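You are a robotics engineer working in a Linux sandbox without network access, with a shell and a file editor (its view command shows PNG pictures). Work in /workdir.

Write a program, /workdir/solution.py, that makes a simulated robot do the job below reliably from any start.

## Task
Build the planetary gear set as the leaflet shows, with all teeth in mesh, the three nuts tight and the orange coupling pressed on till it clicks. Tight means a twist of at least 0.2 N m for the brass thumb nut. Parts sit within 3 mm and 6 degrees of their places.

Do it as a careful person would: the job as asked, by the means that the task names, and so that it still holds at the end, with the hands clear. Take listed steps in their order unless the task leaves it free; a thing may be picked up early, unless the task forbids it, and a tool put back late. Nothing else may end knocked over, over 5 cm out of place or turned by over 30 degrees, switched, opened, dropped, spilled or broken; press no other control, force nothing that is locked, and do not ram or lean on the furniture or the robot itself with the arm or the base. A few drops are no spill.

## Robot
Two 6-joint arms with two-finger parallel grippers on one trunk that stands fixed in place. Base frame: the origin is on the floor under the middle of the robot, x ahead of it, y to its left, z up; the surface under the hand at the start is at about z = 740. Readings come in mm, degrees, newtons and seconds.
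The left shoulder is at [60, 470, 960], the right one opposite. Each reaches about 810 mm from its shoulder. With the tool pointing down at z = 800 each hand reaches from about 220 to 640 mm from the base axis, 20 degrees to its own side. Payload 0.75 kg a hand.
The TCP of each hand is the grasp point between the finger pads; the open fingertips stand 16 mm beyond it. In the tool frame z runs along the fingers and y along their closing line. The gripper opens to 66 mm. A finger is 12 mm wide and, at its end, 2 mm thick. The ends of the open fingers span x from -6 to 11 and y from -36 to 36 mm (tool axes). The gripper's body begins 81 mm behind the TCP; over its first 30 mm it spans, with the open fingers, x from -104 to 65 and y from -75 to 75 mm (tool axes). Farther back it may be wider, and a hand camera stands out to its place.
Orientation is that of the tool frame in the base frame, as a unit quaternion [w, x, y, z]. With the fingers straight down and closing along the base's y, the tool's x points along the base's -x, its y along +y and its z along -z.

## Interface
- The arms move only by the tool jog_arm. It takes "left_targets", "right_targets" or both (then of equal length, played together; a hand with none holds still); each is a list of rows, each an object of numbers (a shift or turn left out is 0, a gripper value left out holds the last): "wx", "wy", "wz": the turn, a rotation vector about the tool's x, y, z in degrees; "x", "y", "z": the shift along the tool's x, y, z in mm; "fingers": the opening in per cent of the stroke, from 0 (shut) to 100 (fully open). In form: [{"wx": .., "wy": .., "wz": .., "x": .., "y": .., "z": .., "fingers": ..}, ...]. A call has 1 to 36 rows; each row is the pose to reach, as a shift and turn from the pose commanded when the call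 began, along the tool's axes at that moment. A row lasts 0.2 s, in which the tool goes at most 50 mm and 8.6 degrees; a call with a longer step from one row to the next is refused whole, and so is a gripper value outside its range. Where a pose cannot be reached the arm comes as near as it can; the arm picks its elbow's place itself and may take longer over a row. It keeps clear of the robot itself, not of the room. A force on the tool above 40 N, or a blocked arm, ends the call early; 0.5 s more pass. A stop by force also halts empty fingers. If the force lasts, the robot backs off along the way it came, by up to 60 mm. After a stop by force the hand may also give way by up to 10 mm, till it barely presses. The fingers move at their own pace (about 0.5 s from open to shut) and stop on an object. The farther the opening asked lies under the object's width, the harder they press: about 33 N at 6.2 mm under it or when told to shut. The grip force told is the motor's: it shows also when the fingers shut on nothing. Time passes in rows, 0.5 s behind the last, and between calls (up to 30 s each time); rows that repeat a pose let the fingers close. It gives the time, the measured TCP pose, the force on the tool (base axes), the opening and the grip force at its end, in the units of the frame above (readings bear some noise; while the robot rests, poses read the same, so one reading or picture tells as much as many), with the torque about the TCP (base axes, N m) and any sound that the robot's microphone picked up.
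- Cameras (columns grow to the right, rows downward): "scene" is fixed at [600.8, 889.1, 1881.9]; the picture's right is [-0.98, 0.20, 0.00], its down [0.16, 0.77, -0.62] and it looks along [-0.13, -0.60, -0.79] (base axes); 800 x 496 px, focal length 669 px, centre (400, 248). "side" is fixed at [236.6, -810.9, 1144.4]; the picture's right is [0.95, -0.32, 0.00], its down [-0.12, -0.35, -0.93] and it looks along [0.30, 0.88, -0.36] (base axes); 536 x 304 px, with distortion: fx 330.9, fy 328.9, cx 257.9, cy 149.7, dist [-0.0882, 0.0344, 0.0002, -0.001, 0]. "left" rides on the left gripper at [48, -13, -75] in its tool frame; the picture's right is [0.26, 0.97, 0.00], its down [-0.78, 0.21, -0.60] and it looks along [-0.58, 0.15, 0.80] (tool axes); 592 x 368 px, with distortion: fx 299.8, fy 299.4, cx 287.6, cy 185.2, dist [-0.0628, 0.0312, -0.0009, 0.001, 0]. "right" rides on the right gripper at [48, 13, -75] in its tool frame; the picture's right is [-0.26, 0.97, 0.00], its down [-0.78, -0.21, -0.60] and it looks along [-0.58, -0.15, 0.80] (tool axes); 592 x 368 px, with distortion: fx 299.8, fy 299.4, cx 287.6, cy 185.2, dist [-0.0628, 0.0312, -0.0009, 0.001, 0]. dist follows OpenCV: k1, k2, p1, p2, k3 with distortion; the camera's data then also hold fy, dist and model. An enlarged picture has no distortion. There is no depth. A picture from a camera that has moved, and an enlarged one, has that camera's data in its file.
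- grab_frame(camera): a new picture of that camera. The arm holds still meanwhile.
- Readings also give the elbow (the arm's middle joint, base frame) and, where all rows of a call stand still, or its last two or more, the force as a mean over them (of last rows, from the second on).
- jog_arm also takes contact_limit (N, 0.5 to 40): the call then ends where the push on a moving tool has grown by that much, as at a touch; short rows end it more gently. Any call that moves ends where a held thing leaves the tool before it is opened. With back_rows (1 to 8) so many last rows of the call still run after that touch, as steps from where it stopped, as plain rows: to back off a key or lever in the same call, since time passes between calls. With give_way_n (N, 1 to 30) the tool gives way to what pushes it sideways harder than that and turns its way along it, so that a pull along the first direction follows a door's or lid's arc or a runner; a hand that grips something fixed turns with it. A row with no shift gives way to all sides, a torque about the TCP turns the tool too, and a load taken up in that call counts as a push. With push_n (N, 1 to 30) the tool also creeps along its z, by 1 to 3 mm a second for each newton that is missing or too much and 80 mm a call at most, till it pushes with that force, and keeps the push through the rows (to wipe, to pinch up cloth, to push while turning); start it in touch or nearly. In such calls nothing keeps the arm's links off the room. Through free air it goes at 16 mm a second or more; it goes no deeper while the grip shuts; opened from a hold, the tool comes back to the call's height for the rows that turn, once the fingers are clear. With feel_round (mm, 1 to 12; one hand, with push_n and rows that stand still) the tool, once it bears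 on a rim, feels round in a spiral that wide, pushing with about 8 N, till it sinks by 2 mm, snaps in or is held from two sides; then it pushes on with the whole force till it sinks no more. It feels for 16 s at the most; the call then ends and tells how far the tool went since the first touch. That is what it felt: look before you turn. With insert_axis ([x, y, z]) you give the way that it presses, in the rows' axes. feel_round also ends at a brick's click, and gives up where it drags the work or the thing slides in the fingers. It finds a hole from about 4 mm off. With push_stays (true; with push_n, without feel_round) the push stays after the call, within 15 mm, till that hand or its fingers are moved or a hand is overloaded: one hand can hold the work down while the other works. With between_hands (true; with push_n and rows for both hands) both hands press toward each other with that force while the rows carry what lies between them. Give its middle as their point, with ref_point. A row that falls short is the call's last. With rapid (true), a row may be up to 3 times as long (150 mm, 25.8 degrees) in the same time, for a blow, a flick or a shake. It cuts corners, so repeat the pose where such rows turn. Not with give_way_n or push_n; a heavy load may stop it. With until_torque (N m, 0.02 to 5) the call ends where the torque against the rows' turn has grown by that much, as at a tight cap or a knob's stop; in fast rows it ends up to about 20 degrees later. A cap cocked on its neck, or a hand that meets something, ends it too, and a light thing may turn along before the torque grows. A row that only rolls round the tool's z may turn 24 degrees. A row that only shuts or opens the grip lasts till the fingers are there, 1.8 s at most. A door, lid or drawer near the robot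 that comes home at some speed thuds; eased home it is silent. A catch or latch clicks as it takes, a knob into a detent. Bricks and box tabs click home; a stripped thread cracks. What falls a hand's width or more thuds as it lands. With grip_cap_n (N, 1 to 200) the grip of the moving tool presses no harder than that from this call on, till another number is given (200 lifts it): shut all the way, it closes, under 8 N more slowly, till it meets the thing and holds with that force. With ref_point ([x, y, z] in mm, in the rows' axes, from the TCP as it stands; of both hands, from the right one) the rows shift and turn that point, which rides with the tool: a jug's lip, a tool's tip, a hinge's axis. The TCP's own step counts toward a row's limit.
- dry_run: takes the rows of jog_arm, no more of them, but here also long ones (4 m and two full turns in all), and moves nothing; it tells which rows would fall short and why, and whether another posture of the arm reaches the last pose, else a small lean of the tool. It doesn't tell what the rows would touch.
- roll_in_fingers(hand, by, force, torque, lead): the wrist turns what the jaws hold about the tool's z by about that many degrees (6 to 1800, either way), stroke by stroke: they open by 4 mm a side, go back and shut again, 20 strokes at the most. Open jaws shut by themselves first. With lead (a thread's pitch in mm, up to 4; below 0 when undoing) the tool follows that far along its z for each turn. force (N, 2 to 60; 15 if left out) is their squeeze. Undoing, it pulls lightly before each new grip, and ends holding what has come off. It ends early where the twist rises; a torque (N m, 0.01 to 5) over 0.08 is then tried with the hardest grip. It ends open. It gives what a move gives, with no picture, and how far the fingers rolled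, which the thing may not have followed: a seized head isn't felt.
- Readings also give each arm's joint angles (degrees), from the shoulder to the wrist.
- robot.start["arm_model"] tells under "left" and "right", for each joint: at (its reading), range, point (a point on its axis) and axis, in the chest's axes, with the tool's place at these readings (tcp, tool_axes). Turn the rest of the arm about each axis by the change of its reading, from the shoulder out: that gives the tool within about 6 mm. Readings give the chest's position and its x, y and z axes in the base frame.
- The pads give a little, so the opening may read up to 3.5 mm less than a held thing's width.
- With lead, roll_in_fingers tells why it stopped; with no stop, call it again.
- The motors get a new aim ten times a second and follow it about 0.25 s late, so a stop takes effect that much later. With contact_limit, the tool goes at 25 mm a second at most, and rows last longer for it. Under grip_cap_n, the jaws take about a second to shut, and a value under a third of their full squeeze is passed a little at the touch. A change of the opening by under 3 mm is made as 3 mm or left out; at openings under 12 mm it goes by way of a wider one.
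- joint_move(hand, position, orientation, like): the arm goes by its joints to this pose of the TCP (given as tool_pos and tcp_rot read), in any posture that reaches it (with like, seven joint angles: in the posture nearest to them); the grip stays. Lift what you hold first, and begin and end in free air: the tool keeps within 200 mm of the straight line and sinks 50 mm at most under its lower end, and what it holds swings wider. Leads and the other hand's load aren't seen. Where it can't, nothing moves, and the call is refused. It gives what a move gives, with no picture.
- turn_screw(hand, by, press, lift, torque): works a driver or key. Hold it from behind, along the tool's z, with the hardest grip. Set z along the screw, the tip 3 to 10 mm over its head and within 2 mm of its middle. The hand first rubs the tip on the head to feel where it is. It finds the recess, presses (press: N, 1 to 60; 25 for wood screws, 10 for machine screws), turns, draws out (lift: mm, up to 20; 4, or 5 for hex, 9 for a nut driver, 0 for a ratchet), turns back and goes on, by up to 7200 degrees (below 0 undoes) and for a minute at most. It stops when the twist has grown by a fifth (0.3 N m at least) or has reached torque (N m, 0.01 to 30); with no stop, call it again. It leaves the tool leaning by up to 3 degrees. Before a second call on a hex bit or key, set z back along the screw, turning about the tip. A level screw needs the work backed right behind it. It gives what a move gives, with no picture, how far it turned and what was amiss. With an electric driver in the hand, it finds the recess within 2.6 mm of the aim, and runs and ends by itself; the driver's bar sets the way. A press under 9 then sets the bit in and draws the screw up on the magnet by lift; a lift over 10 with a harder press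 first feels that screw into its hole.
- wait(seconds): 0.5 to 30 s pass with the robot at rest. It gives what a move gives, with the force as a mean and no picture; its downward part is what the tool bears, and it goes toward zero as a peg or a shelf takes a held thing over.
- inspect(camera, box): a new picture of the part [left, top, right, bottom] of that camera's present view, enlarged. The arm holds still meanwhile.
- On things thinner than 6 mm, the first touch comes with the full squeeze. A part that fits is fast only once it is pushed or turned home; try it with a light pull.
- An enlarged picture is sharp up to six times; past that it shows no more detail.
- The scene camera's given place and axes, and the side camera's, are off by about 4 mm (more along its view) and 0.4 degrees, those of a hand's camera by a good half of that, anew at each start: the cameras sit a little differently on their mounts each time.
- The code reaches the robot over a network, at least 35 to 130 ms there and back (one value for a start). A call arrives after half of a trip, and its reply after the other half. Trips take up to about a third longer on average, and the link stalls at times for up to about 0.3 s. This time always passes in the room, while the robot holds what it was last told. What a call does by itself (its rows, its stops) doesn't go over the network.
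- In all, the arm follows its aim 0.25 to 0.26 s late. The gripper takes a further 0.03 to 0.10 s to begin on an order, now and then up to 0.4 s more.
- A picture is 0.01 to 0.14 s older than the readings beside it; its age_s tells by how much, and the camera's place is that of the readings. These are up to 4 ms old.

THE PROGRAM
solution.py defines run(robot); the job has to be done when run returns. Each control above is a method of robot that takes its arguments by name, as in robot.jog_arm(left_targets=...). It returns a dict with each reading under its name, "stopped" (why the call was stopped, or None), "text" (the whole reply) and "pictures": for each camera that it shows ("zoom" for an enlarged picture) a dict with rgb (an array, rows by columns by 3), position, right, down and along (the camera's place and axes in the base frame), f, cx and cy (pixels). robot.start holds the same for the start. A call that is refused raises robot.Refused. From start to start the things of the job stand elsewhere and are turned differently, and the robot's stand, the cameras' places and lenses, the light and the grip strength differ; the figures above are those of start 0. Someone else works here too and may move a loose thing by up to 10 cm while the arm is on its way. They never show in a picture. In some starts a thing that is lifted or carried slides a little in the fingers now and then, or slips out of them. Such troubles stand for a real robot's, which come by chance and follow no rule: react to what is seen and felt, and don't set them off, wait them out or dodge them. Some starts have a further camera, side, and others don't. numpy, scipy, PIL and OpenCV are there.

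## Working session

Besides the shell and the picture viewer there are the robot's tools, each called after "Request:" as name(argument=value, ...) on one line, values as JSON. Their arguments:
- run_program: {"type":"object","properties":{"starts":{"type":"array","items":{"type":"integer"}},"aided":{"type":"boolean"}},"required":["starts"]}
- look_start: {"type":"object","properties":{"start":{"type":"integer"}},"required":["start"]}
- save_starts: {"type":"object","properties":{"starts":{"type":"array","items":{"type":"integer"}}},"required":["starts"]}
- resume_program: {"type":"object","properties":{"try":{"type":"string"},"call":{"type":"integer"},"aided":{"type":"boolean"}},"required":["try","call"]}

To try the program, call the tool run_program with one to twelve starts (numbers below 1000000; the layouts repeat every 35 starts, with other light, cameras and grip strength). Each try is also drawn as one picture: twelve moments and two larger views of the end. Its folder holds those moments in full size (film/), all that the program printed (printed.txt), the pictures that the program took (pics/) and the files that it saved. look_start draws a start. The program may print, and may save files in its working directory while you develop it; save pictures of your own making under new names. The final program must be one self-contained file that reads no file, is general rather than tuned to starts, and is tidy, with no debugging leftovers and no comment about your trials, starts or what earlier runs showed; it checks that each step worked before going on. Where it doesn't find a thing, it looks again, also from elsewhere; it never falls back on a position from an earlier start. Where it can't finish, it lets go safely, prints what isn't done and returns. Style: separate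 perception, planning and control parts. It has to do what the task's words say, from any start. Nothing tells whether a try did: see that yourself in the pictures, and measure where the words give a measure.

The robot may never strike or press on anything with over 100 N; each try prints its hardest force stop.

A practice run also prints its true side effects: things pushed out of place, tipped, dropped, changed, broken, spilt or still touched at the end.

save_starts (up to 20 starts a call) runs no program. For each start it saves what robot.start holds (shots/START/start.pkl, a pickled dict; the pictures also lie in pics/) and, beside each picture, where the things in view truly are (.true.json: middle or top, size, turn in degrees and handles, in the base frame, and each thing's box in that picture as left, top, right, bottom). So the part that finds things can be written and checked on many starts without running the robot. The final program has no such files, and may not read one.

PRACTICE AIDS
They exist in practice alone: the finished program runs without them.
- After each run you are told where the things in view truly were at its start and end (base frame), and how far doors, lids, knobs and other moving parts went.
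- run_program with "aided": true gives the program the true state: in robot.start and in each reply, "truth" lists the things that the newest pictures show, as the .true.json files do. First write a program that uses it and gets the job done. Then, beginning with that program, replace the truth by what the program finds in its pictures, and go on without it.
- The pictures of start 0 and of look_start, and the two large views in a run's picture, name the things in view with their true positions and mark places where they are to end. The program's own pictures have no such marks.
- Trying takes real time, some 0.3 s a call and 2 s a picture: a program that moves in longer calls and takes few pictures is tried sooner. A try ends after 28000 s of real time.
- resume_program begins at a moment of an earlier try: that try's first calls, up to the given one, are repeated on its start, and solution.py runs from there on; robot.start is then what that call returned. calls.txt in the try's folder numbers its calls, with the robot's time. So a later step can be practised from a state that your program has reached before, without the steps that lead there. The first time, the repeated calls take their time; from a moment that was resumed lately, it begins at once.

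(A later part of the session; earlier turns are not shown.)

```bash
cd /workdir; cat src/g_bench.py src/h_find.py src/i_plan.py src/j_arm.py
```

```text
class Bench:
    """What is known about the things on the table, and how pictures keep it up to date."""

    ON_TABLE = (5, 5, 0.5, 0.15, 0.15, 5)
    TURNING = (CARRIER, PIN, BUSH, PLANET, CARRIER_TOP)

    def __init__(self, models):
        self.calibration = Calibration(models)
        self.housing, self.things = None, []
        self.clutter = np.zeros((0, 3))

    def loose(self, kind=None):
        return [thing for thing in self.things if not thing.mounted and kind in (None, thing.kind)]

    def mounted(self, *kinds):
        return [thing for thing in self.things if thing.mounted and (not kinds or thing.kind in kinds)]

    def obstacles(self, *but):
        return np.vstack([self.clutter] + [thing.crown for thing in self.things if thing not in but])

    def hiders(self, *but, near=None):
        return [(thing.kind.shape, thing.pose) for thing in self.things if thing not in but
                and (near is None or np.linalg.norm(thing.position[:2] - near[:2]) < 80 + thing.kind.radius)]

    def slots(self, kind):
        """The free places in the housing for this kind of part, each with the thing that it sits on."""
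        if kind is PIN:
            carrier = self.mounted(CARRIER)[0]
            spots = [(apply(carrier.pose, [*hole, 22]), carrier) for hole in PIN_HOLES]
        elif kind in (BUSH, PLANET):
            spots = [(apply(pin.pose, [0, 0, pin.kind.height]), pin) for pin in self.mounted(PIN if kind is BUSH else BUSH)]
        elif kind is NUT:
            spots = [(apply(self.housing.pose, [*stud, 101]), self.housing) for stud in STUDS]
        else:
            base = {SUN: CARRIER, CARRIER_TOP: CARRIER, SMALL_BEARING: SUN, COUPLING: SUN}.get(kind, HOUSING)
            spots = [(apply(thing.pose, [0, 0, thing.kind.height]), thing) for thing in self.mounted(base)]
        yaw = yaw_of(spots[0][1].pose) + (60 if kind is CARRIER else 0)
        return [(upright([x, y, self.housing.position[2] + kind.seat], yaw), base) for (x, y, _), base in spots
                if all(math.hypot(x - other.position[0], y - other.position[1]) > 12 for other in self.mounted(kind))]

    def move_group(self, group, lead, placed):
        change = twist_pose(pose_twist(placed @ inverse(lead.pose)))
        for thing in group:
            thing.pose = change @ thing.pose

    def fit_group(self, picture, group, lead, prior, spread, reaches):
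        shape = Shape()
        for thing in group:
            relative = inverse(lead.pose) @ thing.pose
            shape.include(thing.kind.shape, upright(relative[:3, 3], yaw_of(relative)))
        hiders = self.hiders(*group, near=lead.position)
        return picture.refine(shape, lead.pose, looseness(spread), hiders, prior, reaches)

    def see_assembly(self, picture, learn=False):
        """Sets the housing, with all that is in it, to where this picture shows it; then finds the carrier's turn."""
        fixed = [thing for thing in self.mounted() if thing.kind not in self.TURNING]
        self.move_group(self.mounted(), self.housing, self.calibration.housing)
        fit = self.fit_group(picture, fixed, self.housing, None, (1, 1, 0.7, 0.15, 0.15, 0.4), (2.5, 1.5, 0.8, 0.5, 0.3))
        if fit.score > 0.3:
            self.move_group(self.mounted(), self.housing, fit.pose)
            if learn and fit.score > 0.5 and fit.count > 120:
                self.calibration.add(picture.model, picture.joints, inverse(picture.camera) @ fit.pose, fit.information)
        if self.mounted(CARRIER) and not self.mounted(COVER):
            self.see_carrier(picture)
        return fit

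    def see_carrier(self, picture):
        group, carrier = self.mounted(*self.TURNING), self.mounted(CARRIER)[0]
        centred = self.housing.pose @ upright([0, 0, CARRIER.seat], yaw_of(inverse(self.housing.pose) @ carrier.pose))
        fit = self.fit_group(picture, group, carrier, centred, (0.2, 0.2, 0.3, 0.3, 0.3, 3), (2.5, 1.5, 0.8, 0.5, 0.3))
        if fit.score > 0.3:
            self.move_group(group, carrier, fit.pose)
        return fit

    def see_mounted(self, picture, thing, expected):
        """Fits a part near its place in the housing; it may still stand too high."""
        hiders = self.hiders(thing, near=expected[:3, 3])
        loose = looseness((0.7, 0.7, 2, 2, 2, 5))
        starts = [thing.pose] + [shifted(expected, UP * height) for height in np.arange(0, thing.kind.catches[0] + 5, 2.0)]
        return max((picture.refine(thing.kind.shape, start, loose, hiders) for start in starts), key=merit_of)

    def see_loose(self, picture, thing, reach):
        """Fits a part that stands on the table within reach of where it was last seen."""
        turns = (0,) if not thing.kind.period else (-6, -3, 0, 3, 6)
        guesses = [upright([*thing.position[:2], TABLE], yaw_of(thing.pose) + angle) for angle in turns]
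        return picture.search(thing.kind.shape, guesses, reach, self.ON_TABLE, self.hiders(thing, near=thing.position))

    def see_held(self, picture, thing, hold):
        """Fits the part in the fingers; hold is its pose in the tool's frame as last known."""
        pinch, hiders = picture.tool @ pose(position=Gripper.PINCH), self.hiders(thing, near=(picture.tool @ hold)[:3, 3])
        fits = []
        for slide, tip in ((0, 0), (0, 6), (0, -6), (-3, 0), (3, 0), (0, 12), (0, -12), (-3, 8), (-3, -8), (3, 8), (3, -8)):
            expected = pinch @ pose(about_y(tip), [0, 0, slide]) @ inverse(pinch) @ picture.tool @ hold
            fits.append(picture.refine(thing.kind.shape, expected, looseness((1.5, 1, 1.5, 1.5, 2.5, 2), expected, pinch),
                                       hiders, reaches=(2.5, 1.8, 1.2, 0.8, 0.5, 0.3, 0.3)))
            if fits[-1].score > 0.65:
                break
        return max(fits, key=merit_of)


Patch = collections.namedtuple('Patch', 'area colour pixel radius')


def patches(picture, known):
    """The whole patches of one colour on the table that none of the known things accounts for, largest first."""
    explained = picture.covered(known, 4.0)
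    blind = cv2.copyMakeBorder(picture.fingers[2:-2, 2:-2].astype(np.uint8), 2, 2, 2, 2, cv2.BORDER_CONSTANT, value=1) > 0
    found = []
    for colour in (GREY, GREEN, BLUE, WARM):
        mask = ((picture.colours == colour) & ~explained & ~blind).astype(np.uint8)
        mask = cv2.morphologyEx(cv2.morphologyEx(mask, cv2.MORPH_OPEN, np.ones((2, 2))), cv2.MORPH_CLOSE, np.ones((5, 5)))
        count, labels, stats, _ = cv2.connectedComponentsWithStats(mask)
        for label, (left, top, width, height, area) in enumerate(stats[1:count], 1):
            pixel = np.array([left + width / 2, top + height / 2])
            spot = picture.on_level(pixel, TABLE + 10)
            scale = picture.scale(spot)
            if area / scale ** 2 < 12 or max(width, height) / scale > 280 or not in_work_area(spot):
                continue
            rim = cv2.dilate((labels == label).astype(np.uint8), np.ones((9, 9))) > (labels == label)
            if not blind[rim].any() and ((picture.colours == BARE) | explained)[rim].mean() > 0.3:
                found.append(Patch(area / scale ** 2, colour, pixel, math.hypot(width, height) / scale / 2.4))
    return sorted(found, key=lambda patch: -patch.area)


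def in_work_area(point):
    return point[0] > 150 and min(np.linalg.norm((point - shoulder)[:2]) for shoulder in SHOULDERS.values()) < 830


def green_spots(picture):
    """The middles of the widest green patches in a picture, widest first."""
    depth, spots = cv2.distanceTransform((picture.colours == GREEN).astype(np.uint8), cv2.DIST_L2, 3), []
    for _ in range(3):
        _, width, _, pixel = cv2.minMaxLoc(depth)
        spot = picture.on_level(pixel, TABLE + 30)
        cv2.circle(depth, pixel, int(100 * picture.scale(spot)), 0.0, -1)
        if width > 15 * picture.scale(spot):
            spots.append(spot)
    return spots


def fit_housing(picture, guess, reach, turns):
    """The housing in a picture whose camera's place may be off by centimetres and degrees."""
    spread = (20, 20, 20, 5, 5, 10)
    fit = picture.search(HOUSING.shape, [guess @ pose(about_z(angle)) for angle in turns], reach, spread, keep=5)
    starts = [fit.pose @ pose(about_z(angle)) for angle in ((0, 120, 240) if len(turns) > 20 else (0,))]
    return max((picture.refine(HOUSING.shape, start, looseness(spread), reaches=(5, 4, 3, 2, 1.5, 1, 0.5, 0.3))
                for start in starts), key=merit_of)


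def colour_share(picture, kind, placed, hiders=()):
    """How much of a thing's top faces, as far as they are in sight, differs from the table; None if they are hidden."""
    points = apply(placed, kind.shape.faces)
    seen = picture.in_sight(points, [(kind.shape, placed), *hiders]) & picture.inside(picture.pixels(points))
    return float(np.mean(picture.sample(picture.colours, points[seen]) != BARE)) if seen.sum() > max(3, len(seen) / 5) else None


# ======================================================================== planning

Grasp = collections.namedtuple('Grasp', 'cost heading lean side')
Move = collections.namedtuple('Move', 'cost arm grasp goal')
LEANS = (0, 6, 12, 18, 24, 30, 36, 43, 50, 57)
MOST_LOAD = 11.3                                    # N m; the shoulder lifts little more than this
TIGHTNESS = {7.0: 0.0, 4.0: 0.3, 2.0: 1.2, 0.7: 4.0, 0.0: math.inf}
WALLS = {HOUSING: 51.0, RING: 49.9}                 # what is too wide for the gripper is taken by its wall


def grasp_pose(kind, placed, heading, lean, side=0):
    """The tool's pose that holds a part at this pose; side tells which side of a wide part's wall is held."""
    rotation, slant = leaning(heading, lean), math.radians(lean)
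    spot = polar(side * WALLS.get(kind, 0), heading + 90, kind.grip[1] + 3 * math.cos(slant) + 5 * math.sin(slant))
    tilt = aligning(UP, placed[:3, 2])
    return pose(tilt @ rotation, placed[:3, 3] + tilt @ (spot - rotation @ Gripper.PINCH))


def strain(model, tool, rise, weight):
    """How awkward it is for an arm to take a weight up and down by rise over this pose."""
    poses = tool, shifted(tool, UP * rise)
    if not all(model.reaches(each) for each in poses):
        return math.inf
    joints = np.array([model.joints_for(each) for each in poses])
    load = max(shoulder_load(model.side, each, weight) for each in joints)
    if load > MOST_LOAD:
        return math.inf
    return (max(0.0, load - MOST_LOAD + 0.9) / 0.5) ** 2 + (max(0.0, 40 - joints[:, 2].min()) / 11) ** 2 + (joints[0, 5] / 70) ** 2 + max(0.0, 30 - joints[:, 4].min()) / 10


def grasp_cost(model, kind, placed, heading, lean, side, rise, spare, obstacles):
    tool = grasp_pose(kind, placed, heading, lean, side)
    cost = strain(model, tool, rise, kind.weight)
    if cost < math.inf:
        cost += TIGHTNESS[Gripper(min(kind.grip[0] + spare, STROKE)).clearance(tool, obstacles)]
    return cost


def nearby(points, centre, radius=190.0):
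    return points[np.linalg.norm(points[:, :2] - centre[:2], axis=1) < radius]


def own_obstacles(kind, placed):
    """The parts of a wide thing that the fingers must miss when they take it by its wall."""
    if kind not in WALLS:
        return np.zeros((0, 3))
    return apply(placed, kind.shape.crown[np.linalg.norm(kind.shape.crown[:, :2], axis=1) > 57])


def grasps(model, kind, placed, lean, rise, spare, obstacles):
    """The ways to hold a part at this pose with this lean, best first."""
    ahead = bearing_of(placed[:3, 3] - SHOULDERS[model.side])
    obstacles = np.vstack([nearby(obstacles, placed[:3, 3]), own_obstacles(kind, placed)])
    found = [Grasp(grasp_cost(model, kind, placed, heading, lean, side, rise, spare, obstacles), heading, lean, side)
             for heading in ahead + np.arange(-105, 106, 7.5 if kind in WALLS else 15) for side in ((1, -1) if kind in WALLS else (0,))]
    return sorted(grasp for grasp in found if grasp.cost < math.inf)


def plan_move(arms, thing, goals, rise, obstacles, any_turn=False):
    """The best way for one arm to take a thing and set it at one of the goals; None if there is none."""
    kind, best = thing.kind, Move(math.inf, None, None, None)
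    for lean, arm in itertools.product(LEANS, arms):
        if lean / 8 >= best.cost:
            break
        takes = grasps(arm.model, kind, thing.pose, lean, 40, 12, obstacles)
        for goal in goals if takes else ():
            ahead = bearing_of(goal[:3, 3] - SHOULDERS[arm.side])
            around = np.vstack([nearby(obstacles, goal[:3, 3]), own_obstacles(kind, goal)[:0 if any_turn else None]])
            if kind.period and not any_turn:
                options = [(take, ahead + wrap(take.heading + yaw_of(goal) - yaw_of(thing.pose) - ahead, kind.period) + extra)
                           for take in takes for extra in (0, -kind.period, kind.period)]
            else:
                options = [(takes[0], ahead + angle) for angle in range(-105, 106, 15)]
            for take, heading in options:
                if lean / 8 + take.cost < best.cost and abs(heading - ahead) < 110:
                    cost = lean / 8 + take.cost + grasp_cost(arm.model, kind, goal, heading, lean, take.side, rise, 6, around)
                    if cost < best.cost:
                        best = Move(cost, arm, take, upright(goal[:3, 3], yaw_of(thing.pose) + heading - take.heading))
    return best if best.arm else None


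def within_reach(model, tool):
    """The pose itself, or one as much nearer to the shoulder as the arm needs."""
    inward = unit((SHOULDERS[model.side] - tool[:3, 3]) * [1, 1, 0])
    for _ in range(60):
        if model.joints_for(tool)[2] > 24:
            break
        tool = shifted(tool, 3 * inward)
    return tool


def route(model, start, goal, obstacles, load):
    """A path over the obstacles from start to goal; load holds the points, in the tool's frame, that hang from it."""
    reach = 55 + np.linalg.norm(load[:, :2], axis=1).max()
    track = np.linspace(start[:2, 3], goal[:2, 3], 12)
    under = np.linalg.norm(obstacles[:, None, :2] - track, axis=2).min(1) < reach
    floor = obstacles[under, 2].max(initial=TABLE + 20) + 18
    ends = []
    for end in (start, goal):
        high = shifted(end, UP * max(0.0, floor - apply(end, load)[:, 2].min()))
        inward = unit((SHOULDERS[model.side] - end[:3, 3]) * [1, 1, 0])
        back = shifted(high, inward * np.clip((end[0, 3] - 570) / max(-inward[0], 0.5), 0, 250))
        ends.append((within_reach(model, high), within_reach(model, back)))
    (up, leave), (down, arrive) = ends
    first, last = model.joints_for(leave), model.joints_for(arrive)
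    count = math.ceil(max(np.max(np.abs(last - first)) / 5, np.linalg.norm(arrive[:3, 3] - leave[:3, 3]) / 28)) + 1
    across = [pose(model.tool(first + (last - first) * share)[:3, :3], leave[:3, 3] + (arrive - leave)[:3, 3] * share)
              for share in 0.5 - 0.5 * np.cos(np.pi * np.arange(1, count + 1) / count)]
    across = [within_reach(model, shifted(tool, UP * max(0.0, floor - apply(tool, load)[:, 2].min()))) for tool in across]
    near = between(goal, down, 5.0)[0]
    legs = between(start, up, 22) + between(up, leave) + across + between(arrive, down) + between(down, near, 18)
    return legs + between(near, goal, 2.0)


# ======================================================================== control

class Arm:
    """One arm with its gripper and camera. It is told true poses, and makes up for the joints' sag and friction."""

    STIFFNESS = np.array([1.05, 4.0, 4.0, 1.0, 2.5, 0.5])        # of the joints, in N m a degree

    def __init__(self, robot, side):
        self.robot, self.side = robot, side
        start = robot.start['pictures'][side]
        self.lens = float(start['f']), np.array([start['cx'], start['cy']]), np.array(start['rgb'].shape[1::-1])
        self.model = ArmModel(side)
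        self.extra_sag, self.extra_friction = np.zeros(6), np.zeros(6)
        self.note(robot.start)
        self.lose_track()

    def read_pose(self, reply):
        w, x, y, z = reply[self.side + '_tcp_rot']
        return pose(Rotation.from_quat([x, y, z, w]).as_matrix(), reply[self.side + '_tool_pos'])

    def note(self, reply):
        self.reply, self.joints = reply, solve_joints(self.side, self.read_pose(reply))
        self.width, self.force = reply[self.side + '_gripper_width'], np.array(reply[self.side + '_wrist_force'])

    @property
    def tool(self):
        return self.model.tool(self.joints)

    def droop(self, joints):
        """How far each joint sags from its command, and how far friction makes it trail."""
        load = shoulder_load(self.side, joints)
        sag = np.array([0, 0.139 * load + 0.06, 0.35, 0, 0, 0]) + self.extra_sag
        friction = np.array([0.12, 0.315 + 0.062 * abs(load), 0.3, 0.1, 0.25, 0.15]) + self.extra_friction
        return sag, np.maximum(friction, 0.03)

    def lose_track(self, stopped=False):
        """Guesses the commanded pose after a call that changed it by itself."""
        sag = 0 if stopped else self.droop(self.joints)[0]
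        self.command, self.aim, self.tracked = chain(self.side, self.joints - sag)[0], self.joints, False

    def anchor(self):
        """In free air: tells the commanded pose outright, so that it is known again."""
        if not self.tracked:
            x, y, z, w = Rotation.from_matrix(self.command[:3, :3]).as_quat()
            try:
                self.note(self.robot.joint_move(hand=self.side, position=self.command[:3, 3].tolist(),
                                                orientation=[float(w), float(x), float(y), float(z)]))
                self.tracked = True
            except self.robot.Refused:
                pass

    def send(self, commands, opening=None, **options):
        """Plays commanded poses as rows; gives the reason if the call was stopped."""
        steps = []
        for command in commands:
            steps += between(steps[-1] if steps else self.command, command, 48, 8.3)
        for first in range(0, len(steps), 36):
            rows = [dict(zip(('x', 'y', 'z', 'wx', 'wy', 'wz'), pose_twist(inverse(self.command) @ step).tolist()))
                    for step in steps[first:first + 36]]
            if opening is not None:
                rows[0]['fingers'] = float(np.clip(100 * opening / STROKE, 0, 100))
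            self.note(self.robot.jog_arm(**{self.side + '_targets': rows}, **options))
            self.command = steps[first:first + 36][-1]
            if self.reply['stopped']:
                self.lose_track(stopped=True)
                return self.reply['stopped']
        return None

    def lead_for(self, joints, force):
        """How far the joints' commands must lead for the fingertips to push with this force."""
        tool, points, axes = chain(self.side, joints)
        return np.cross(axes, apply(tool, Gripper.PINCH) - points) @ force / 1000 / self.STIFFNESS

    def follow(self, path, free=True, forces=None, **options):
        """Takes the tool along true poses, a row each, pushing with the given forces if any.

        Moves in free air teach the arm its sag and friction.
        """
        sag, friction = self.droop(self.joints)
        last = self.joints
        way = np.clip((solve_joints(self.side, self.command) + sag - last) / friction, -1, 1)
        commands = []
        for tool, force in zip(path, itertools.repeat(np.zeros(3)) if forces is None else forces):
            goal = self.model.joints_for(tool)
            (sag, friction), lead = self.droop(goal), self.lead_for(goal, force)
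            way, last = np.clip(way + (goal - last) / 0.04, -1, 1), goal
            commands.append(chain(self.side, goal - sag + lead + np.clip(way + lead / 0.07, -1, 1) * friction)[0])
        stopped = self.send(commands, **options)
        if free and forces is None and not stopped:
            miss = (self.joints - last) * (np.abs(way) > 0.99)
            scatter = np.clip(miss, -0.3, 0.3)
            self.extra_sag = np.clip(self.extra_sag + 0.3 * scatter + 0.8 * (miss - scatter), -4, 4)
            self.extra_friction = np.clip(self.extra_friction - 0.08 * scatter * way, -0.4, 0.5)
        return stopped

    def glide(self, goal, step=12.0, **options):
        """Moves straight to a pose, slowing down toward its end."""
        start = self.tool
        near = between(goal, start, min(step, 4.0), 1.5)[0]
        return self.follow(between(start, near, step) + between(near, goal, 2.0, 0.8), **options)

    def swing(self, goal, **options):
        """Goes to a pose by the joints, easing in and out."""
        start, end = self.joints, self.model.joints_for(goal)
        count = math.ceil(np.max(np.abs(end - start) / [3, 3, 4, 5, 5, 5])) + 2
        shares = 0.5 - 0.5 * np.cos(np.pi * np.arange(1, count + 1) / count)
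        return self.follow([self.model.tool(start + (end - start) * share) for share in shares], **options)

    def grip(self, opening, **options):
        """Moves the fingers alone."""
        return self.send([self.command], opening, **options)

    def look(self, points=None, margin=0.1):
        """A picture from the hand's camera, enlarged round the given points."""
        focal, centre, size = self.lens
        low, high = np.zeros(2), size
        if points is not None:
            seen = apply(inverse(self.tool @ self.model.mount), points)
            pixels = np.clip(seen[:, :2] / np.maximum(seen[:, 2:], 1) * focal + centre, 0, size)
            low, high = pixels.min(0), pixels.max(0)
        box = size * np.clip(np.max((high - low) / size) * (1 + 2 * margin), 1 / 6, 1)
        corner = np.clip((low + high - box) / 2, 0, size - box)
        reply = self.robot.inspect(camera=self.side, box=[int(v) for v in np.r_[corner, corner + box]])
        picture = Picture(reply['pictures']['zoom'], self.model, self.width)
        self.joints = picture.joints
        return picture
```

```bash
cd /workdir; cat dev/h_phys.py dev/r6.py dev/r10.py dev/s1.py dev/off.py dev/h_common.py dev/tools.py dev/build.sh
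```

```text
def viewpoint(arm, point, distance, lean=0, swing=0, roll=0, bank=0):
    heading = bearing_of(point - SHOULDERS[arm.side])
    for extra in range(0, 70, 4):
        for k in (1, 0.7, 0.4):
            R = about_z(heading + swing * k) @ about_x(bank) @ about_y(-(lean + extra)) @ DOWN @ about_z(roll)
            eye = point - R @ unit([-0.36, 0, 0.93]) * distance
            T = pose(R, eye - R @ MOUNTS[arm.side][:3, 3])
            if arm.model.reaches(T) and arm.model.joints_for(T)[2] > 26: return T
def ball(p, r): return np.array(p) + r * np.vstack([np.eye(3), -np.eye(3)])

CATCH = {'sun gear shaft': (16,), 'carrier top': (55, 7.7), 'housing cover': (40, 29), 'small bearing': (28, 17, 4.4)}
class Job:
    def __init__(s, robot):
        s.robot = robot; s.arms = {k: Arm(robot, k) for k in ('left', 'right')}; s.bench = Bench([a.model for a in s.arms.values()]); s.k = 0
        s.hold = None; s.held = None; s.parked = set()
    def snap(s, tag, pic, *items):
        im = None
        for (shape, placed, hid), col in zip(items, ((255, 0, 255), (0, 255, 255), (255, 255, 0))): im = draw(pic, shape, placed, im, col, hid)
        im = pic.rgb[:, :, ::-1].copy() if im is None else im
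        cv2.putText(im, f'{s.robot.n} {tag}', (4, 14), 0, 0.5, (0, 0, 255), 1); cv2.imwrite(f'd{s.robot.n:03d}.jpg', im)
    def save(s, name):
        r = s.robot; s.n = r.n; s.robot = None
        for a in s.arms.values(): a.robot = None
        kinds = {id(k): k.name for k in LEAFLET + [HOUSING]}
        for t in s.bench.things: t.kind = t.kind.name
        import types
        st = dict(n=s.n, parked=s.parked, hold=s.hold, held=s.bench.things.index(s.held) if s.held else None, extra=getattr(s,'extra',None), things=[t.__dict__ for t in s.bench.things], arms={k: {n: v for n, v in a.__dict__.items() if n != 'model'} for k, a in s.arms.items()},
                  errors=[a.model.errors for a in s.arms.values()], places=s.bench.calibration.places, sightings=s.bench.calibration.sightings)
        pickle.dump(st, open(f'{name}.pkl', 'wb'))
        K = {k.name: k for k in LEAFLET + [HOUSING]}
        for t in s.bench.things: t.kind = K[t.kind]
        s.robot = r
        for a in s.arms.values(): a.robot = r
        print('saved', name, 'call', s.n, 't', s.arms['left'].reply['t'])
    def load(s, path):
        st = pickle.load(open(path, 'rb')); K = {k.name: k for k in LEAFLET + [HOUSING]}; s.robot.n = st['n']; s.parked = st['parked']
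        for (k, a), e in zip(s.arms.items(), st['errors']): a.__dict__.update(st['arms'][k]); a.robot = s.robot; a.model.adopt(e)
        s.bench.calibration.places, s.bench.calibration.sightings = st['places'], st['sightings']
        for d in st['things']:
            t = Thing(None, None); t.__dict__.update(d); t.kind = K[d['kind']]; s.bench.things.append(t)
        s.bench.housing = s.bench.things[0]; s.hold = st.get('hold'); s.held = None if st.get('held') is None else s.bench.things[st['held']]; s.extra = st.get('extra')
    def travel(s, arm, goal, **kw):
        for o in s.arms.values():
            if o is not arm and o.side not in s.parked: s.park(o)
        s.parked.discard(arm.side)
        load = np.array([[0, 0, TIP + 3.]]) if s.held is None else np.vstack([[0, 0, TIP + 3.], apply(s.hold, s.held.kind.bounds)])
        return arm.follow(route(arm.model, arm.tool, goal, s.bench.obstacles(s.held), load), **kw)
    def park(s, arm):
        sg = 1 if arm.side == 'left' else -1
        arm.follow(route(arm.model, arm.tool, pose(leaning(-10 * sg, 0), SHOULDERS[arm.side] + polar(270, -10 * sg, 20)), s.bench.obstacles(), np.array([[0, 0, TIP + 3.]])), opening=STROKE); s.parked.add(arm.side)
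    def calibrate(s, a):
        b = s.bench; cal = b.calibration; s.parked.discard(a.side)
        for i, (d, lean, sw, roll, bank) in enumerate([(280, 0, 0, 0, 0), (260, 20, 35, 30, 0), (260, 10, -35, -30, 0), (230, 0, 0, 50, -15), (230, 0, 0, -50, 15), (250, 35, 0, 0, 0)]):
            H = cal.housing; a.swing(viewpoint(a, H[:3, 3] + [0, 0, 50], d, lean, sw, roll, bank))
            pic = a.look(ball(H[:3, 3] + [0, 0, 45], 95), 0.15 if i < 2 else 0.05)
            f = pic.search(HOUSING.shape, [H @ pose(about_z(x)) for x in ((-4, 0, 4) if i < 2 else (0,))], 35 if i < 2 else 10, (20, 20, 20, 5, 5, 10))
            f = pic.refine(HOUSING.shape, f.pose, looseness((20, 20, 20, 5, 5, 10)), reaches=(5, 4, 3, 2, 1.5, 1, .5, .3))
            if f.score > 0.4: cal.add(a.model, pic.joints, inverse(pic.camera) @ f.pose, f.information)
            else: print('calib miss', f.score)
        b.housing.pose = cal.housing
    def drag(s, arm, target):
        b = s.bench; H = b.housing; pull = bearing_of(target - H.position[:2]); best = None
        for lean in LEANS:
            for g in grasps(arm.model, HOUSING, H.pose, lean, 70, 14, b.obstacles(H)):
                c = g.cost + lean / 8 + (wrap(g.heading + 90 * g.side - pull, 180) / 25) ** 2
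                if best is None or c < best[0]: best = (c, g)
        g = best[1]; print('drag', g, 'pull', pull)
        s.travel(arm, shifted(grasp_pose(HOUSING, H.pose, *g[1:]), UP * 70), opening=24)
        pic = arm.look(H.bounds); f = b.see_assembly(pic); T = grasp_pose(HOUSING, H.pose, *g[1:])
        arm.glide(T); print('err', (arm.tool - T)[:3, 3]); print(arm.grip(0), arm.width, arm.force)
        start = arm.tool; hold = inverse(start) @ H.pose; shift = np.r_[target - H.position[:2], 0]; way = unit(shift); lead = np.zeros(6)
        for i in range(40):
            done = (arm.tool - start)[:3, 3] @ way; left = np.linalg.norm(shift) - done
            if left < 4: break
            aim = arm.model.joints_for(shifted(start, way * (done + min(left, 14))))
            goal = chain(arm.side, aim - arm.droop(aim)[0] + lead)[0]
            st = arm.send(between(arm.command, goal, 7, 2))
            e = pose_twist(inverse(pose(position=arm.tool[:3, 3])) @ arm.tool @ inverse(start) @ pose(position=start[:3, 3]))
            print(i, 'done %.1f' % done, (arm.tool - start)[:3, 3], turn_vector(arm.tool[:3, :3] @ start[:3, :3].T), arm.force, lead, st)
            if st: lead[:] = 0; continue
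            lead += 0.6 * (aim - arm.joints)
        arm.follow(between(arm.tool, arm.tool) * 3, free=False); arm.grip(22); H.pose = arm.tool @ hold
        arm.glide(shifted(arm.tool, UP * 70)); arm.anchor()
        b.calibration.housing_moved(H.pose); H.pose = b.calibration.housing
        for sw in (25, -25):
            arm.swing(viewpoint(arm, H.position + [0, 0, 50], 250, 0, sw), opening=STROKE); pic = arm.look(H.bounds, 0.15)
            f = pic.search(HOUSING.shape, [H.pose @ pose(about_z(x)) for x in range(-15, 16, 3)], 20, (20, 20, 1, .3, .3, 10))
            b.calibration.add(arm.model, pic.joints, inverse(pic.camera) @ f.pose, f.information); H.pose = b.calibration.housing; print('housing', f.score, H.position, yaw_of(H.pose))
    def pick(s, thing, move):
        arm, g, kind, b = move.arm, move.grasp, thing.kind, s.bench
        above = 25 + kind.height - kind.grip[1]
        s.travel(arm, within_reach(arm.model, shifted(grasp_pose(kind, thing.pose, *g[1:]), UP * max(above, 45))), opening=STROKE)
        pic = arm.look(np.vstack([thing.bounds, ball(thing.position, 30)]), 0.15); f = b.see_loose(pic, thing, 25); s.snap('pick %.2f' % f.score, pic, (kind.shape, f.pose, ()))
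        print(' found %.2f' % f.score, f.pose[:3, 3] - thing.position)
        if f.score < 0.5:
            s.travel(arm, viewpoint(arm, thing.position, 300)); pic = arm.look(ball(thing.position, 140), 0)
            f = pic.search(kind.shape, [upright(thing.position, y) for y in range(0, kind.period or 1, 4)], 120, b.ON_TABLE, keep=8); print(' refound %.2f' % f.score, f.pose[:3, 3]); thing.pose = f.pose
            return False
        thing.pose = f.pose
        T = grasp_pose(kind, thing.pose, *g[1:])
        arm.follow(between(arm.tool, shifted(T, UP * (above - 12)), 8) * 1, opening=min(STROKE, kind.grip[0] + 12))
        arm.glide(T, 8); e0 = (arm.tool - T)[:3, 3]
        if np.linalg.norm(e0) > 1.6: arm.follow([T] * 2)
        e = (arm.tool - T)[:3, 3]; T = arm.tool; s.sag0 = arm.extra_sag.copy(); arm.grip(0); print(' grasp err', e0, e, 'width', arm.width, 'F', arm.reply[arm.side + '_grip_force'], 'moved', (arm.tool - T)[:3, 3])
        s.hold = inverse(T) @ thing.pose; s.held = thing; s.hold[1, 3] -= apply(s.hold, [0, 0, kind.grip[1]])[1] if not g.side else 0
        st = arm.glide(within_reach(arm.model, shifted(T, UP * 35)), 8); s.see_held(arm); print(' lifted', st, arm.width, arm.force); return True
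    def see_held(s, arm):
        t = s.held; t.pose = arm.tool @ s.hold; pic = arm.look(t.bounds, 0.15); f = s.bench.see_held(pic, t, s.hold)
        new = inverse(pic.tool) @ f.pose; print('  held %.2f n%d' % (f.score, f.count), pose_twist(inverse(s.hold) @ new)); s.snap('held %.2f' % f.score, pic, (t.kind.shape, f.pose, ()))
        if f.score > 0.3: s.hold = new
        t.pose = pic.tool @ s.hold
    def slot(s, thing, goal):
        slot, base = min(s.bench.slots(thing.kind), key=lambda x: np.linalg.norm(x[0][:3, 3] - goal[:3, 3]))
        k = thing.kind; yaw = yaw_of(goal) + (wrap(yaw_of(slot) - yaw_of(goal), k.period) if k.period else 0)
        return pose(aligning(UP, s.bench.housing.pose[:3, 2]) @ about_z(yaw), slot[:3, 3])
    def see_all(s, arm, goal):
        b = s.bench; t = s.held; t.pose = arm.tool @ s.hold
        pic = arm.look(); f = b.see_assembly(pic); t.pose = pic.tool @ s.hold
        s.snap('asm %.2f' % f.score, pic, *[(x.kind.shape, x.pose, b.hiders(x, near=x.position)) for x in [b.housing] + b.mounted(CARRIER) + [t]])
        goal = s.slot(t, goal); e = pose_twist(inverse(goal) @ t.pose); return goal, e, f
    def align(s, arm, goal, height):
        t = s.held; k = t.kind
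        for i in range(5):
            goal, e, f = s.see_all(arm, goal); print('  align %.2f' % f.score, e)
            if not k.period: goal = goal @ upright([0, 0, 0], e[5])
            if np.linalg.norm(e[:2]) < 0.7 + 0.07 * i and np.abs(e[3:5]).max() < 0.8 and (abs(e[5]) < 0.6 or not k.period): break
            arm.follow(between(arm.tool, shifted(goal, UP * max(height - 1.5, min(e[2] - 1, height + 2))) @ inverse(s.hold), 1.5, 0.7) * 1)
        return goal
    def err(s, arm, goal): return pose_twist(inverse(goal) @ arm.tool @ s.hold)
    def insert(s, arm, goal):
        t = s.held; k = t.kind; b = s.bench
        s.travel(arm, shifted(goal, UP * (k.stops[0] + 6)) @ inverse(s.hold)); s.see_held(arm)
        goal = s.align(arm, goal, k.stops[0]); s.extra = goal; s.save('above_' + k.name.replace(' ', '_'))
        return s.lower(arm, goal)
    def lower(s, arm, goal):
        t = s.held; k = t.kind
        for catch in CATCH[k.name]:
            if s.err(arm, goal)[2] > catch + 12:
                arm.glide(shifted(goal, UP * (catch + 6)) @ inverse(s.hold), 4, free=False); goal = s.align(arm, goal, catch + 5)
            low = max(catch - 6, -3)
            st = arm.follow(between(arm.tool, shifted(goal, UP * low) @ inverse(s.hold), 2, 1), free=False); e = s.err(arm, goal); print('  catch', catch, st, e, arm.force)
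            for i, (amp, F) in enumerate(((1.5, 4), (3.0, 6), (3.0, 9))):
                h = e[2]
                if h < max(catch - 4.5, 1.5): break
                if k is SUN:
                    up = shifted(goal, UP * (catch + 3)); goal = goal @ upright([0, 0, 0], (12, -6, -12)[i]); up2 = shifted(goal, UP * (catch + 3))
                    path = between(arm.tool @ s.hold, up, 2) + between(up, up2, 2, 4) + between(up2, shifted(goal, UP * low), 2)
                    st = arm.follow([p @ inverse(s.hold) for p in path], free=False); e = s.err(arm, goal); print('  again', st, e, arm.force); continue
                path = [goal @ upright(polar(amp * min(1, j / 3, (16 - j) / 3), j * 45, h)) for j in range(0, 17)]
                st = arm.follow([p @ inverse(s.hold) for p in path], forces=[-UP * F * min(1, (j + 1) / 2) for j in range(len(path))]); e = s.err(arm, goal); print('  work', amp, F, st, e, arm.force)
                s.see_held(arm); e = s.err(arm, goal)
            if e[2] > max(catch - 4.5, 1.5): return goal, e
        while e[2] > 1.5:
            h = e[2]; st = arm.follow(between(arm.tool, shifted(goal, UP * max(h - 12, -3)) @ inverse(s.hold), 2, 1), free=False); e = s.err(arm, goal); print('  down', st, e, arm.force)
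            if e[2] > h - 2: break
        s.see_held(arm); goal, e, f = s.see_all(arm, goal); print('  home', e)
        return goal, e
    def release(s, arm, goal):
        t = s.held; k = t.kind; b = s.bench
        arm.follow([arm.tool] * 2, free=False); arm.grip(k.grip[0] + 6); s.held = None; print('  sag', arm.extra_sag, getattr(s, 'sag0', 0)); arm.extra_sag = getattr(s, 'sag0', arm.extra_sag)
        arm.follow(between(arm.tool, within_reach(arm.model, shifted(arm.tool, UP * (k.height - k.grip[1] + 25))), 5), free=False); arm.anchor()
        arm.follow(between(arm.tool, within_reach(arm.model, shifted(arm.tool, UP * 40)), 14), opening=STROKE)
        pic = arm.look(b.housing.bounds); b.see_assembly(pic, learn=True); goal = s.slot(t, goal)
        pic = arm.look(apply(goal, k.bounds), 0.3); b.see_assembly(pic); goal = s.slot(t, goal); f = b.see_mounted(pic, t, goal); t.pose = f.pose; t.mounted = True
        print('  seated %.2f' % f.score, pose_twist(inverse(goal) @ f.pose), 'z', (inverse(b.housing.pose) @ f.pose)[2, 3]); s.snap('seated', pic, (k.shape, f.pose, b.hiders(t)))
    def mount(s, kind):
        b = s.bench; t0 = time.time(); goals = [g for g, _ in b.slots(kind)]
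        moves = [(plan_move(s.arms.values(), t, goals, kind.stops[0] + 5, b.obstacles(t)), t) for t in b.loose(kind)]
        move, t = min((m for m in moves if m[0]), key=lambda m: m[0].cost); print(kind.name, move.arm.side, 'cost %.1f' % move.cost, np.array(move.grasp), 'plan %.1fs' % (time.time() - t0))
        if not s.pick(t, move): return s.mount(kind)
        goal, e = s.insert(move.arm, move.goal); return move.arm, goal, e

def setup(j):
    b = j.bench; b.calibration.housing_moved(upright(np.array([489, 44, 740]) + polar(4, -92), -92))
    b.housing = Thing(HOUSING, b.calibration.housing); b.housing.mounted = True; b.things = [b.housing]
    for k, x, y, yaw in [(LARGE_BEARING, 433, 238, 0), (CARRIER, 478, 451, 177), (PIN, 438, 359, 0), (PIN, 544, 177, 0), (PIN, 672, 361, 0), (BUSH, 373, 366, 0), (BUSH, 492, 284, 0), (BUSH, 478, 377, 0),
        (PLANET, 405, 316, 0), (PLANET, 298, 398, 0), (PLANET, 326, -8, 0), (RING, 526, -139, 6), (SUN, 279, 336, 0), (CARRIER_TOP, 601, -301, 168), (COVER, 313, -168, -86), (SMALL_BEARING, 509, -256, 0),
        (NUT, 281, 250, 0), (NUT, 328, 40, 0), (NUT, 252, -30, 0), (COUPLING, 295, -342, 0)]: b.things.append(Thing(k, upright([x, y, 740], yaw)))
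    for a in j.arms.values(): a.anchor(); j.park(a)
    for a in (j.arms['right'], j.arms['left']):
        j.calibrate(a)
        if a.side == 'right': j.park(a)
def set_down(j, t, move):
    arm = move.arm; k = t.kind; goal = move.goal
    j.travel(arm, shifted(goal, UP * 25) @ inverse(j.hold))
    arm.follow(between(arm.tool, shifted(goal, UP * -3) @ inverse(j.hold), 4), free=False); print('  set', j.err(arm, goal), arm.force)
    arm.follow([arm.tool] * 2, free=False); t.pose = upright([*(arm.tool @ j.hold)[:2, 3], TABLE], yaw_of(arm.tool @ j.hold)); arm.grip(k.grip[0] + 10); j.held = None; arm.extra_sag = j.sag0
    arm.follow(between(arm.tool, within_reach(arm.model, shifted(arm.tool, UP * 50)), 8), free=False); arm.anchor()
def relay(j, t, side, spot):
    b = j.bench
    for i in range(3):
        move = plan_move([j.arms[side]], t, [upright([*spot, TABLE])], 30, b.obstacles(t), any_turn=True); print('relay', move.cost, move.grasp)
        if j.pick(t, move): break
    set_down(j, t, move)
def run(robot):
    j = Job(Rec(robot)); j.load('/workdir/runs/027_start0/carrier_top.pkl'); b = j.bench; j.held = None
    t = b.loose(COVER)[0]; relay(j, t, 'right', (375, -70)); j.save('relayed')
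    for i in range(3):
        move = plan_move([j.arms['left']], t, [g for g, _ in b.slots(COVER)], 51, b.obstacles(t)); print(move.cost, move.grasp)
        if j.pick(t, move): break
    goal, e = j.insert(move.arm, move.goal); j.release(move.arm, goal); j.save('cover')
    if abs(e[2]) > 4: return
    CATCH['small bearing'] = (28, 17)
    arm, goal, e = j.mount(SMALL_BEARING); j.release(arm, goal); j.save('small')
def roll(arm, angle, step, opening, sink=0, **kw):
    n = max(1, math.ceil(abs(angle) / step)); rows = [dict(fingers=100 * opening / STROKE)] + [dict(wz=angle * (i + 1) / n) for i in range(n)]
    arm.note(arm.robot.jog_arm(**{arm.side + '_targets': rows}, **kw)); arm.command = arm.command @ pose(about_z(angle))
    if arm.reply['stopped']: print(arm.reply['stopped']); arm.lose_track(True)
    return arm.reply['stopped']
def run(robot):
    j = Job(Rec(robot)); j.load('/workdir/runs/033_start0/nut_on.pkl'); b = j.bench; arm = j.arms['left']; goal = j.extra; t = j.held; j.robot.n = 544
    def rep(tag): r = arm.reply; print(tag, 't %.1f' % r['t'], 'w', arm.width, r['left_grip_force'], 'q6 %.1f lag %.2f' % (arm.joints[5], solve_joints('left', arm.command)[5] - arm.joints[5]), 'Tz', r['left_torque'][2], 'F', arm.force, 'tcp', arm.tool[:3, 3] - goal[:3, 3])
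    arm.note(robot.start); arm.lose_track(); rep('start'); t.pose = shifted(goal, UP * 1); nut_state(j, arm, t, goal)
    for i in range(3):
        st = roll(arm, 140, 4, 0, until_torque=0.2); rep('slow')
        if st: break
    arm.follow([arm.tool] * 2, free=False); rep('eased')
    for i in range(10):
        roll(arm, 2, 3, 0); rep('more')
        if abs(arm.reply['left_torque'][2]) > 0.45: break
    arm.follow([arm.tool] * 2, free=False); rep('eased'); arm.grip(34); rep('open'); nut_state(j, arm, t, goal)
    t.pose = goal; t.mounted = True; j.held = None
    arm.follow(between(arm.tool, shifted(arm.tool, UP * 50), 6), free=False); arm.anchor(); arm.swing(shifted(arm.tool, UP * 20) @ pose(about_z(-arm.joints[5])), opening=66); j.save('nut1')
    c = b.loose(COUPLING)[0]; relay(j, c, 'right', (350, -60)); j.save('relayed')
    for i in range(3):
        move = plan_move([arm], c, [g for g, _ in b.slots(COUPLING)], 25, b.obstacles(c)); print(move.cost, move.grasp)
        if j.pick(c, move): break
    goal = move.goal; j.travel(arm, shifted(goal, UP * 22) @ inverse(j.hold)); j.see_held(arm); goal = j.align(arm, goal, 16); j.extra = goal; j.save('above_coupling')
    for h in (6, 2, -2):
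        st = arm.follow(between(arm.tool, shifted(goal, UP * h) @ inverse(j.hold), 2, 1), free=False); e = j.err(arm, goal); print('  down', h, st, e, arm.force, [k for k in arm.reply if 'sound' in k or 'hear' in k])
        if e[2] > h + 3: break
    j.see_held(arm)
    for F in (8, 14, 20, 26):
        p = shifted(goal, UP * e[2]) @ inverse(j.hold); st = arm.follow([p] * 4, forces=[-UP * F * k for k in (.7, .85, 1, 1)]); e = j.err(arm, goal); print('  push', F, st, e, arm.force, {k: v for k, v in arm.reply.items() if 'left' not in k and 'right' not in k and 'chest' not in k and k != 'text'}, arm.reply['text'][-150:])
        if 'click' in arm.reply['text'] or st: break
    j.see_held(arm); print(j.err(arm, goal)); j.release(arm, goal)
def viewpoint(arm, point, distance, lean=0, swing=0, roll=0, bank=0):
    heading = bearing_of(point - SHOULDERS[arm.side])
    for extra in range(0, 70, 4):
        for k in (1, 0.7, 0.4):
            R = about_z(heading + swing * k) @ about_x(bank) @ about_y(-(lean + extra)) @ DOWN @ about_z(roll)
            eye = point - R @ unit([-0.36, 0, 0.93]) * distance
            T = pose(R, eye - R @ MOUNTS[arm.side][:3, 3])
            if arm.model.reaches(T) and arm.model.joints_for(T)[2] > 26: return T
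def ball(p, r): return np.array(p) + r * np.vstack([np.eye(3), -np.eye(3)])
def park(arm):
    sg = 1 if arm.side == 'left' else -1
    arm.swing(pose(leaning(-10 * sg, 0), SHOULDERS[arm.side] + polar(270, -10 * sg, 20)), opening=STROKE)
def run(robot):
    R = Rec(robot); arms = {k: Arm(R, k) for k in ('left', 'right')}; cal = Calibration([a.model for a in arms.values()]); out = dict(tiles=[], close=[])
    for a in arms.values(): a.anchor(); park(a)
    for a in (arms['right'], arms['left']):
        a.swing(viewpoint(a, cal.housing[:3, 3] if cal.places else np.array([490, 0, TABLE]), 340)); wide = a.look()
        for spot in green_spots(wide):
            pic = a.look(ball(spot, 115), 0); t0 = time.time(); f = fit_housing(pic, upright([*spot[:2], TABLE]), 60, range(0, 360, 5)); print(a.side, 'spot', spot, '%.2f n%d %.1fs' % (f.score, f.count, time.time() - t0), yaw_of(f.pose))
            if f.score > 0.5: break
        if not cal.places: cal.housing_moved(f.pose)
        cal.add(a.model, pic.joints, inverse(pic.camera) @ f.pose, f.information); sc = []
        for i, (d, lean, sw, roll, bank) in enumerate([(260, 20, 35, 30, 0), (260, 10, -35, -30, 0), (230, 0, 0, 50, -15), (230, 0, 0, -50, 15), (250, 35, 0, 0, 0)]):
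            H = cal.housing; a.swing(viewpoint(a, H[:3, 3] + [0, 0, 50], d, lean, sw, roll, bank))
            pic = a.look(ball(H[:3, 3] + [0, 0, 45], 95), 0.15 if i < 2 else 0.05)
            f = fit_housing(pic, H, 35 if i < 2 else 15, (-4, 0, 4)); sc.append(f.score)
            if f.score > 0.4: cal.add(a.model, pic.joints, inverse(pic.camera) @ f.pose, f.information)
        print(np.array(sc), cal.housing[:3, 3], yaw_of(cal.housing))
        sg = 1 if a.side == 'left' else -1
        for r, ang in ((600, -42), (610, 8), (330, -15)):
            a.swing(viewpoint(a, SHOULDERS[a.side] * [1, 1, 0] + polar(r, ang * sg, TABLE), 380, -12)); pics = [a.look()]
            for x in (0, 148, 296):
                rep = R.inspect(camera=a.side, box=[x, 10, x + 296, 194]); pics.append(Picture(rep['pictures']['zoom'], a.model, a.width))
            out['tiles'].append([(a.side, R.n - 3 + i) for i in range(4)])
        park(a)
    out['errors'] = [a.model.errors for a in arms.values()]; out['housing'] = cal.housing; pickle.dump(out, open('survey.pkl', 'wb')); print(a.reply['t'])
import sys, json, pickle, glob
sys.path.insert(0,'/workdir/dev')
from lib import *
from PIL import Image
def load_pic(path, model, opening=66):
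    d = json.load(open(path[:-4] + '.json')); d['rgb'] = np.array(Image.open(path).convert('RGB')); return Picture(d, model, opening)
def load_state(path):
    st = pickle.load(open(path, 'rb')); K = {k.name: k for k in LEAFLET + [HOUSING]}
    models = {s: ArmModel(s) for s in ('left', 'right')}
    for m, e in zip(models.values(), st['errors']): m.adopt(e)
    b = Bench(list(models.values())); b.calibration.places, b.calibration.sightings = st['places'], st['sightings']
    for d in st['things']:
        t = Thing(None, None); t.__dict__.update(d); t.kind = K[d['kind']]; b.things.append(t)
    b.housing = b.things[0]; return models, b, st
def rectify(pic, frame, z, half=60, res=8):
    g = np.arange(-half, half, 1 / res); X, Y = np.meshgrid(g, -g)
    P = apply(frame, np.dstack([X, Y, X * 0 + z])); return cv2.remap(pic.rgb[:, :, ::-1], pic.pixels(P).astype(np.float32), None, cv2.INTER_CUBIC)


import pickle, time, os
class Rec:
    def __init__(s, robot, n=0): s.r = robot; s.n = n; s.start = robot.start if 'left' in robot.start.get('pictures', {}) and 'right' in robot.start['pictures'] else pickle.load(open('/workdir/shots/0/start.pkl', 'rb')); s.Refused = robot.Refused
    def __getattr__(s, k):
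        if k.startswith('__') or k == 'r': raise AttributeError(k)
        f = getattr(s.r, k)
        def g(**kw):
            s.n += 1
            return f(**kw)
        return g


np.set_printoptions(linewidth=200, suppress=True, precision=2)
def draw(picture, shape, placed, image=None, colour=(255, 0, 255), hiders=()):
    image = picture.rgb[:, :, ::-1].copy() if image is None else image
    _, pixels, normals, seen = picture.outline(shape, placed, hiders)
    for p in pixels[seen & picture.inside(pixels)]:
        cv2.circle(image, tuple(np.round(p * 8).astype(int)), 7, colour, -1, cv2.LINE_AA, 3)
    return image
def tile(ims, cols, out, scale=1):
    h, w = ims[0].shape[:2]; h = int(h * scale); w = int(w * scale)
    L = [cv2.resize(i, (w, h), interpolation=cv2.INTER_AREA) for i in ims]
    while len(L) % cols: L.append(L[0] * 0)
    cv2.imwrite(out, np.vstack([np.hstack(L[i:i + cols]) for i in range(0, len(L), cols)]))
#!/bin/bash
cd /workdir; cat src/*.py > dev/core.py; cat dev/core.py dev/tools.py > dev/lib.py
if [ -n "$1" ]; then (cat dev/lib.py dev/h_common.py; for f in "$@"; do cat dev/$f; done) > solution.py; else cp dev/core.py solution.py; fi
python -m py_compile solution.py && python dev/lint.py solution.py
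```

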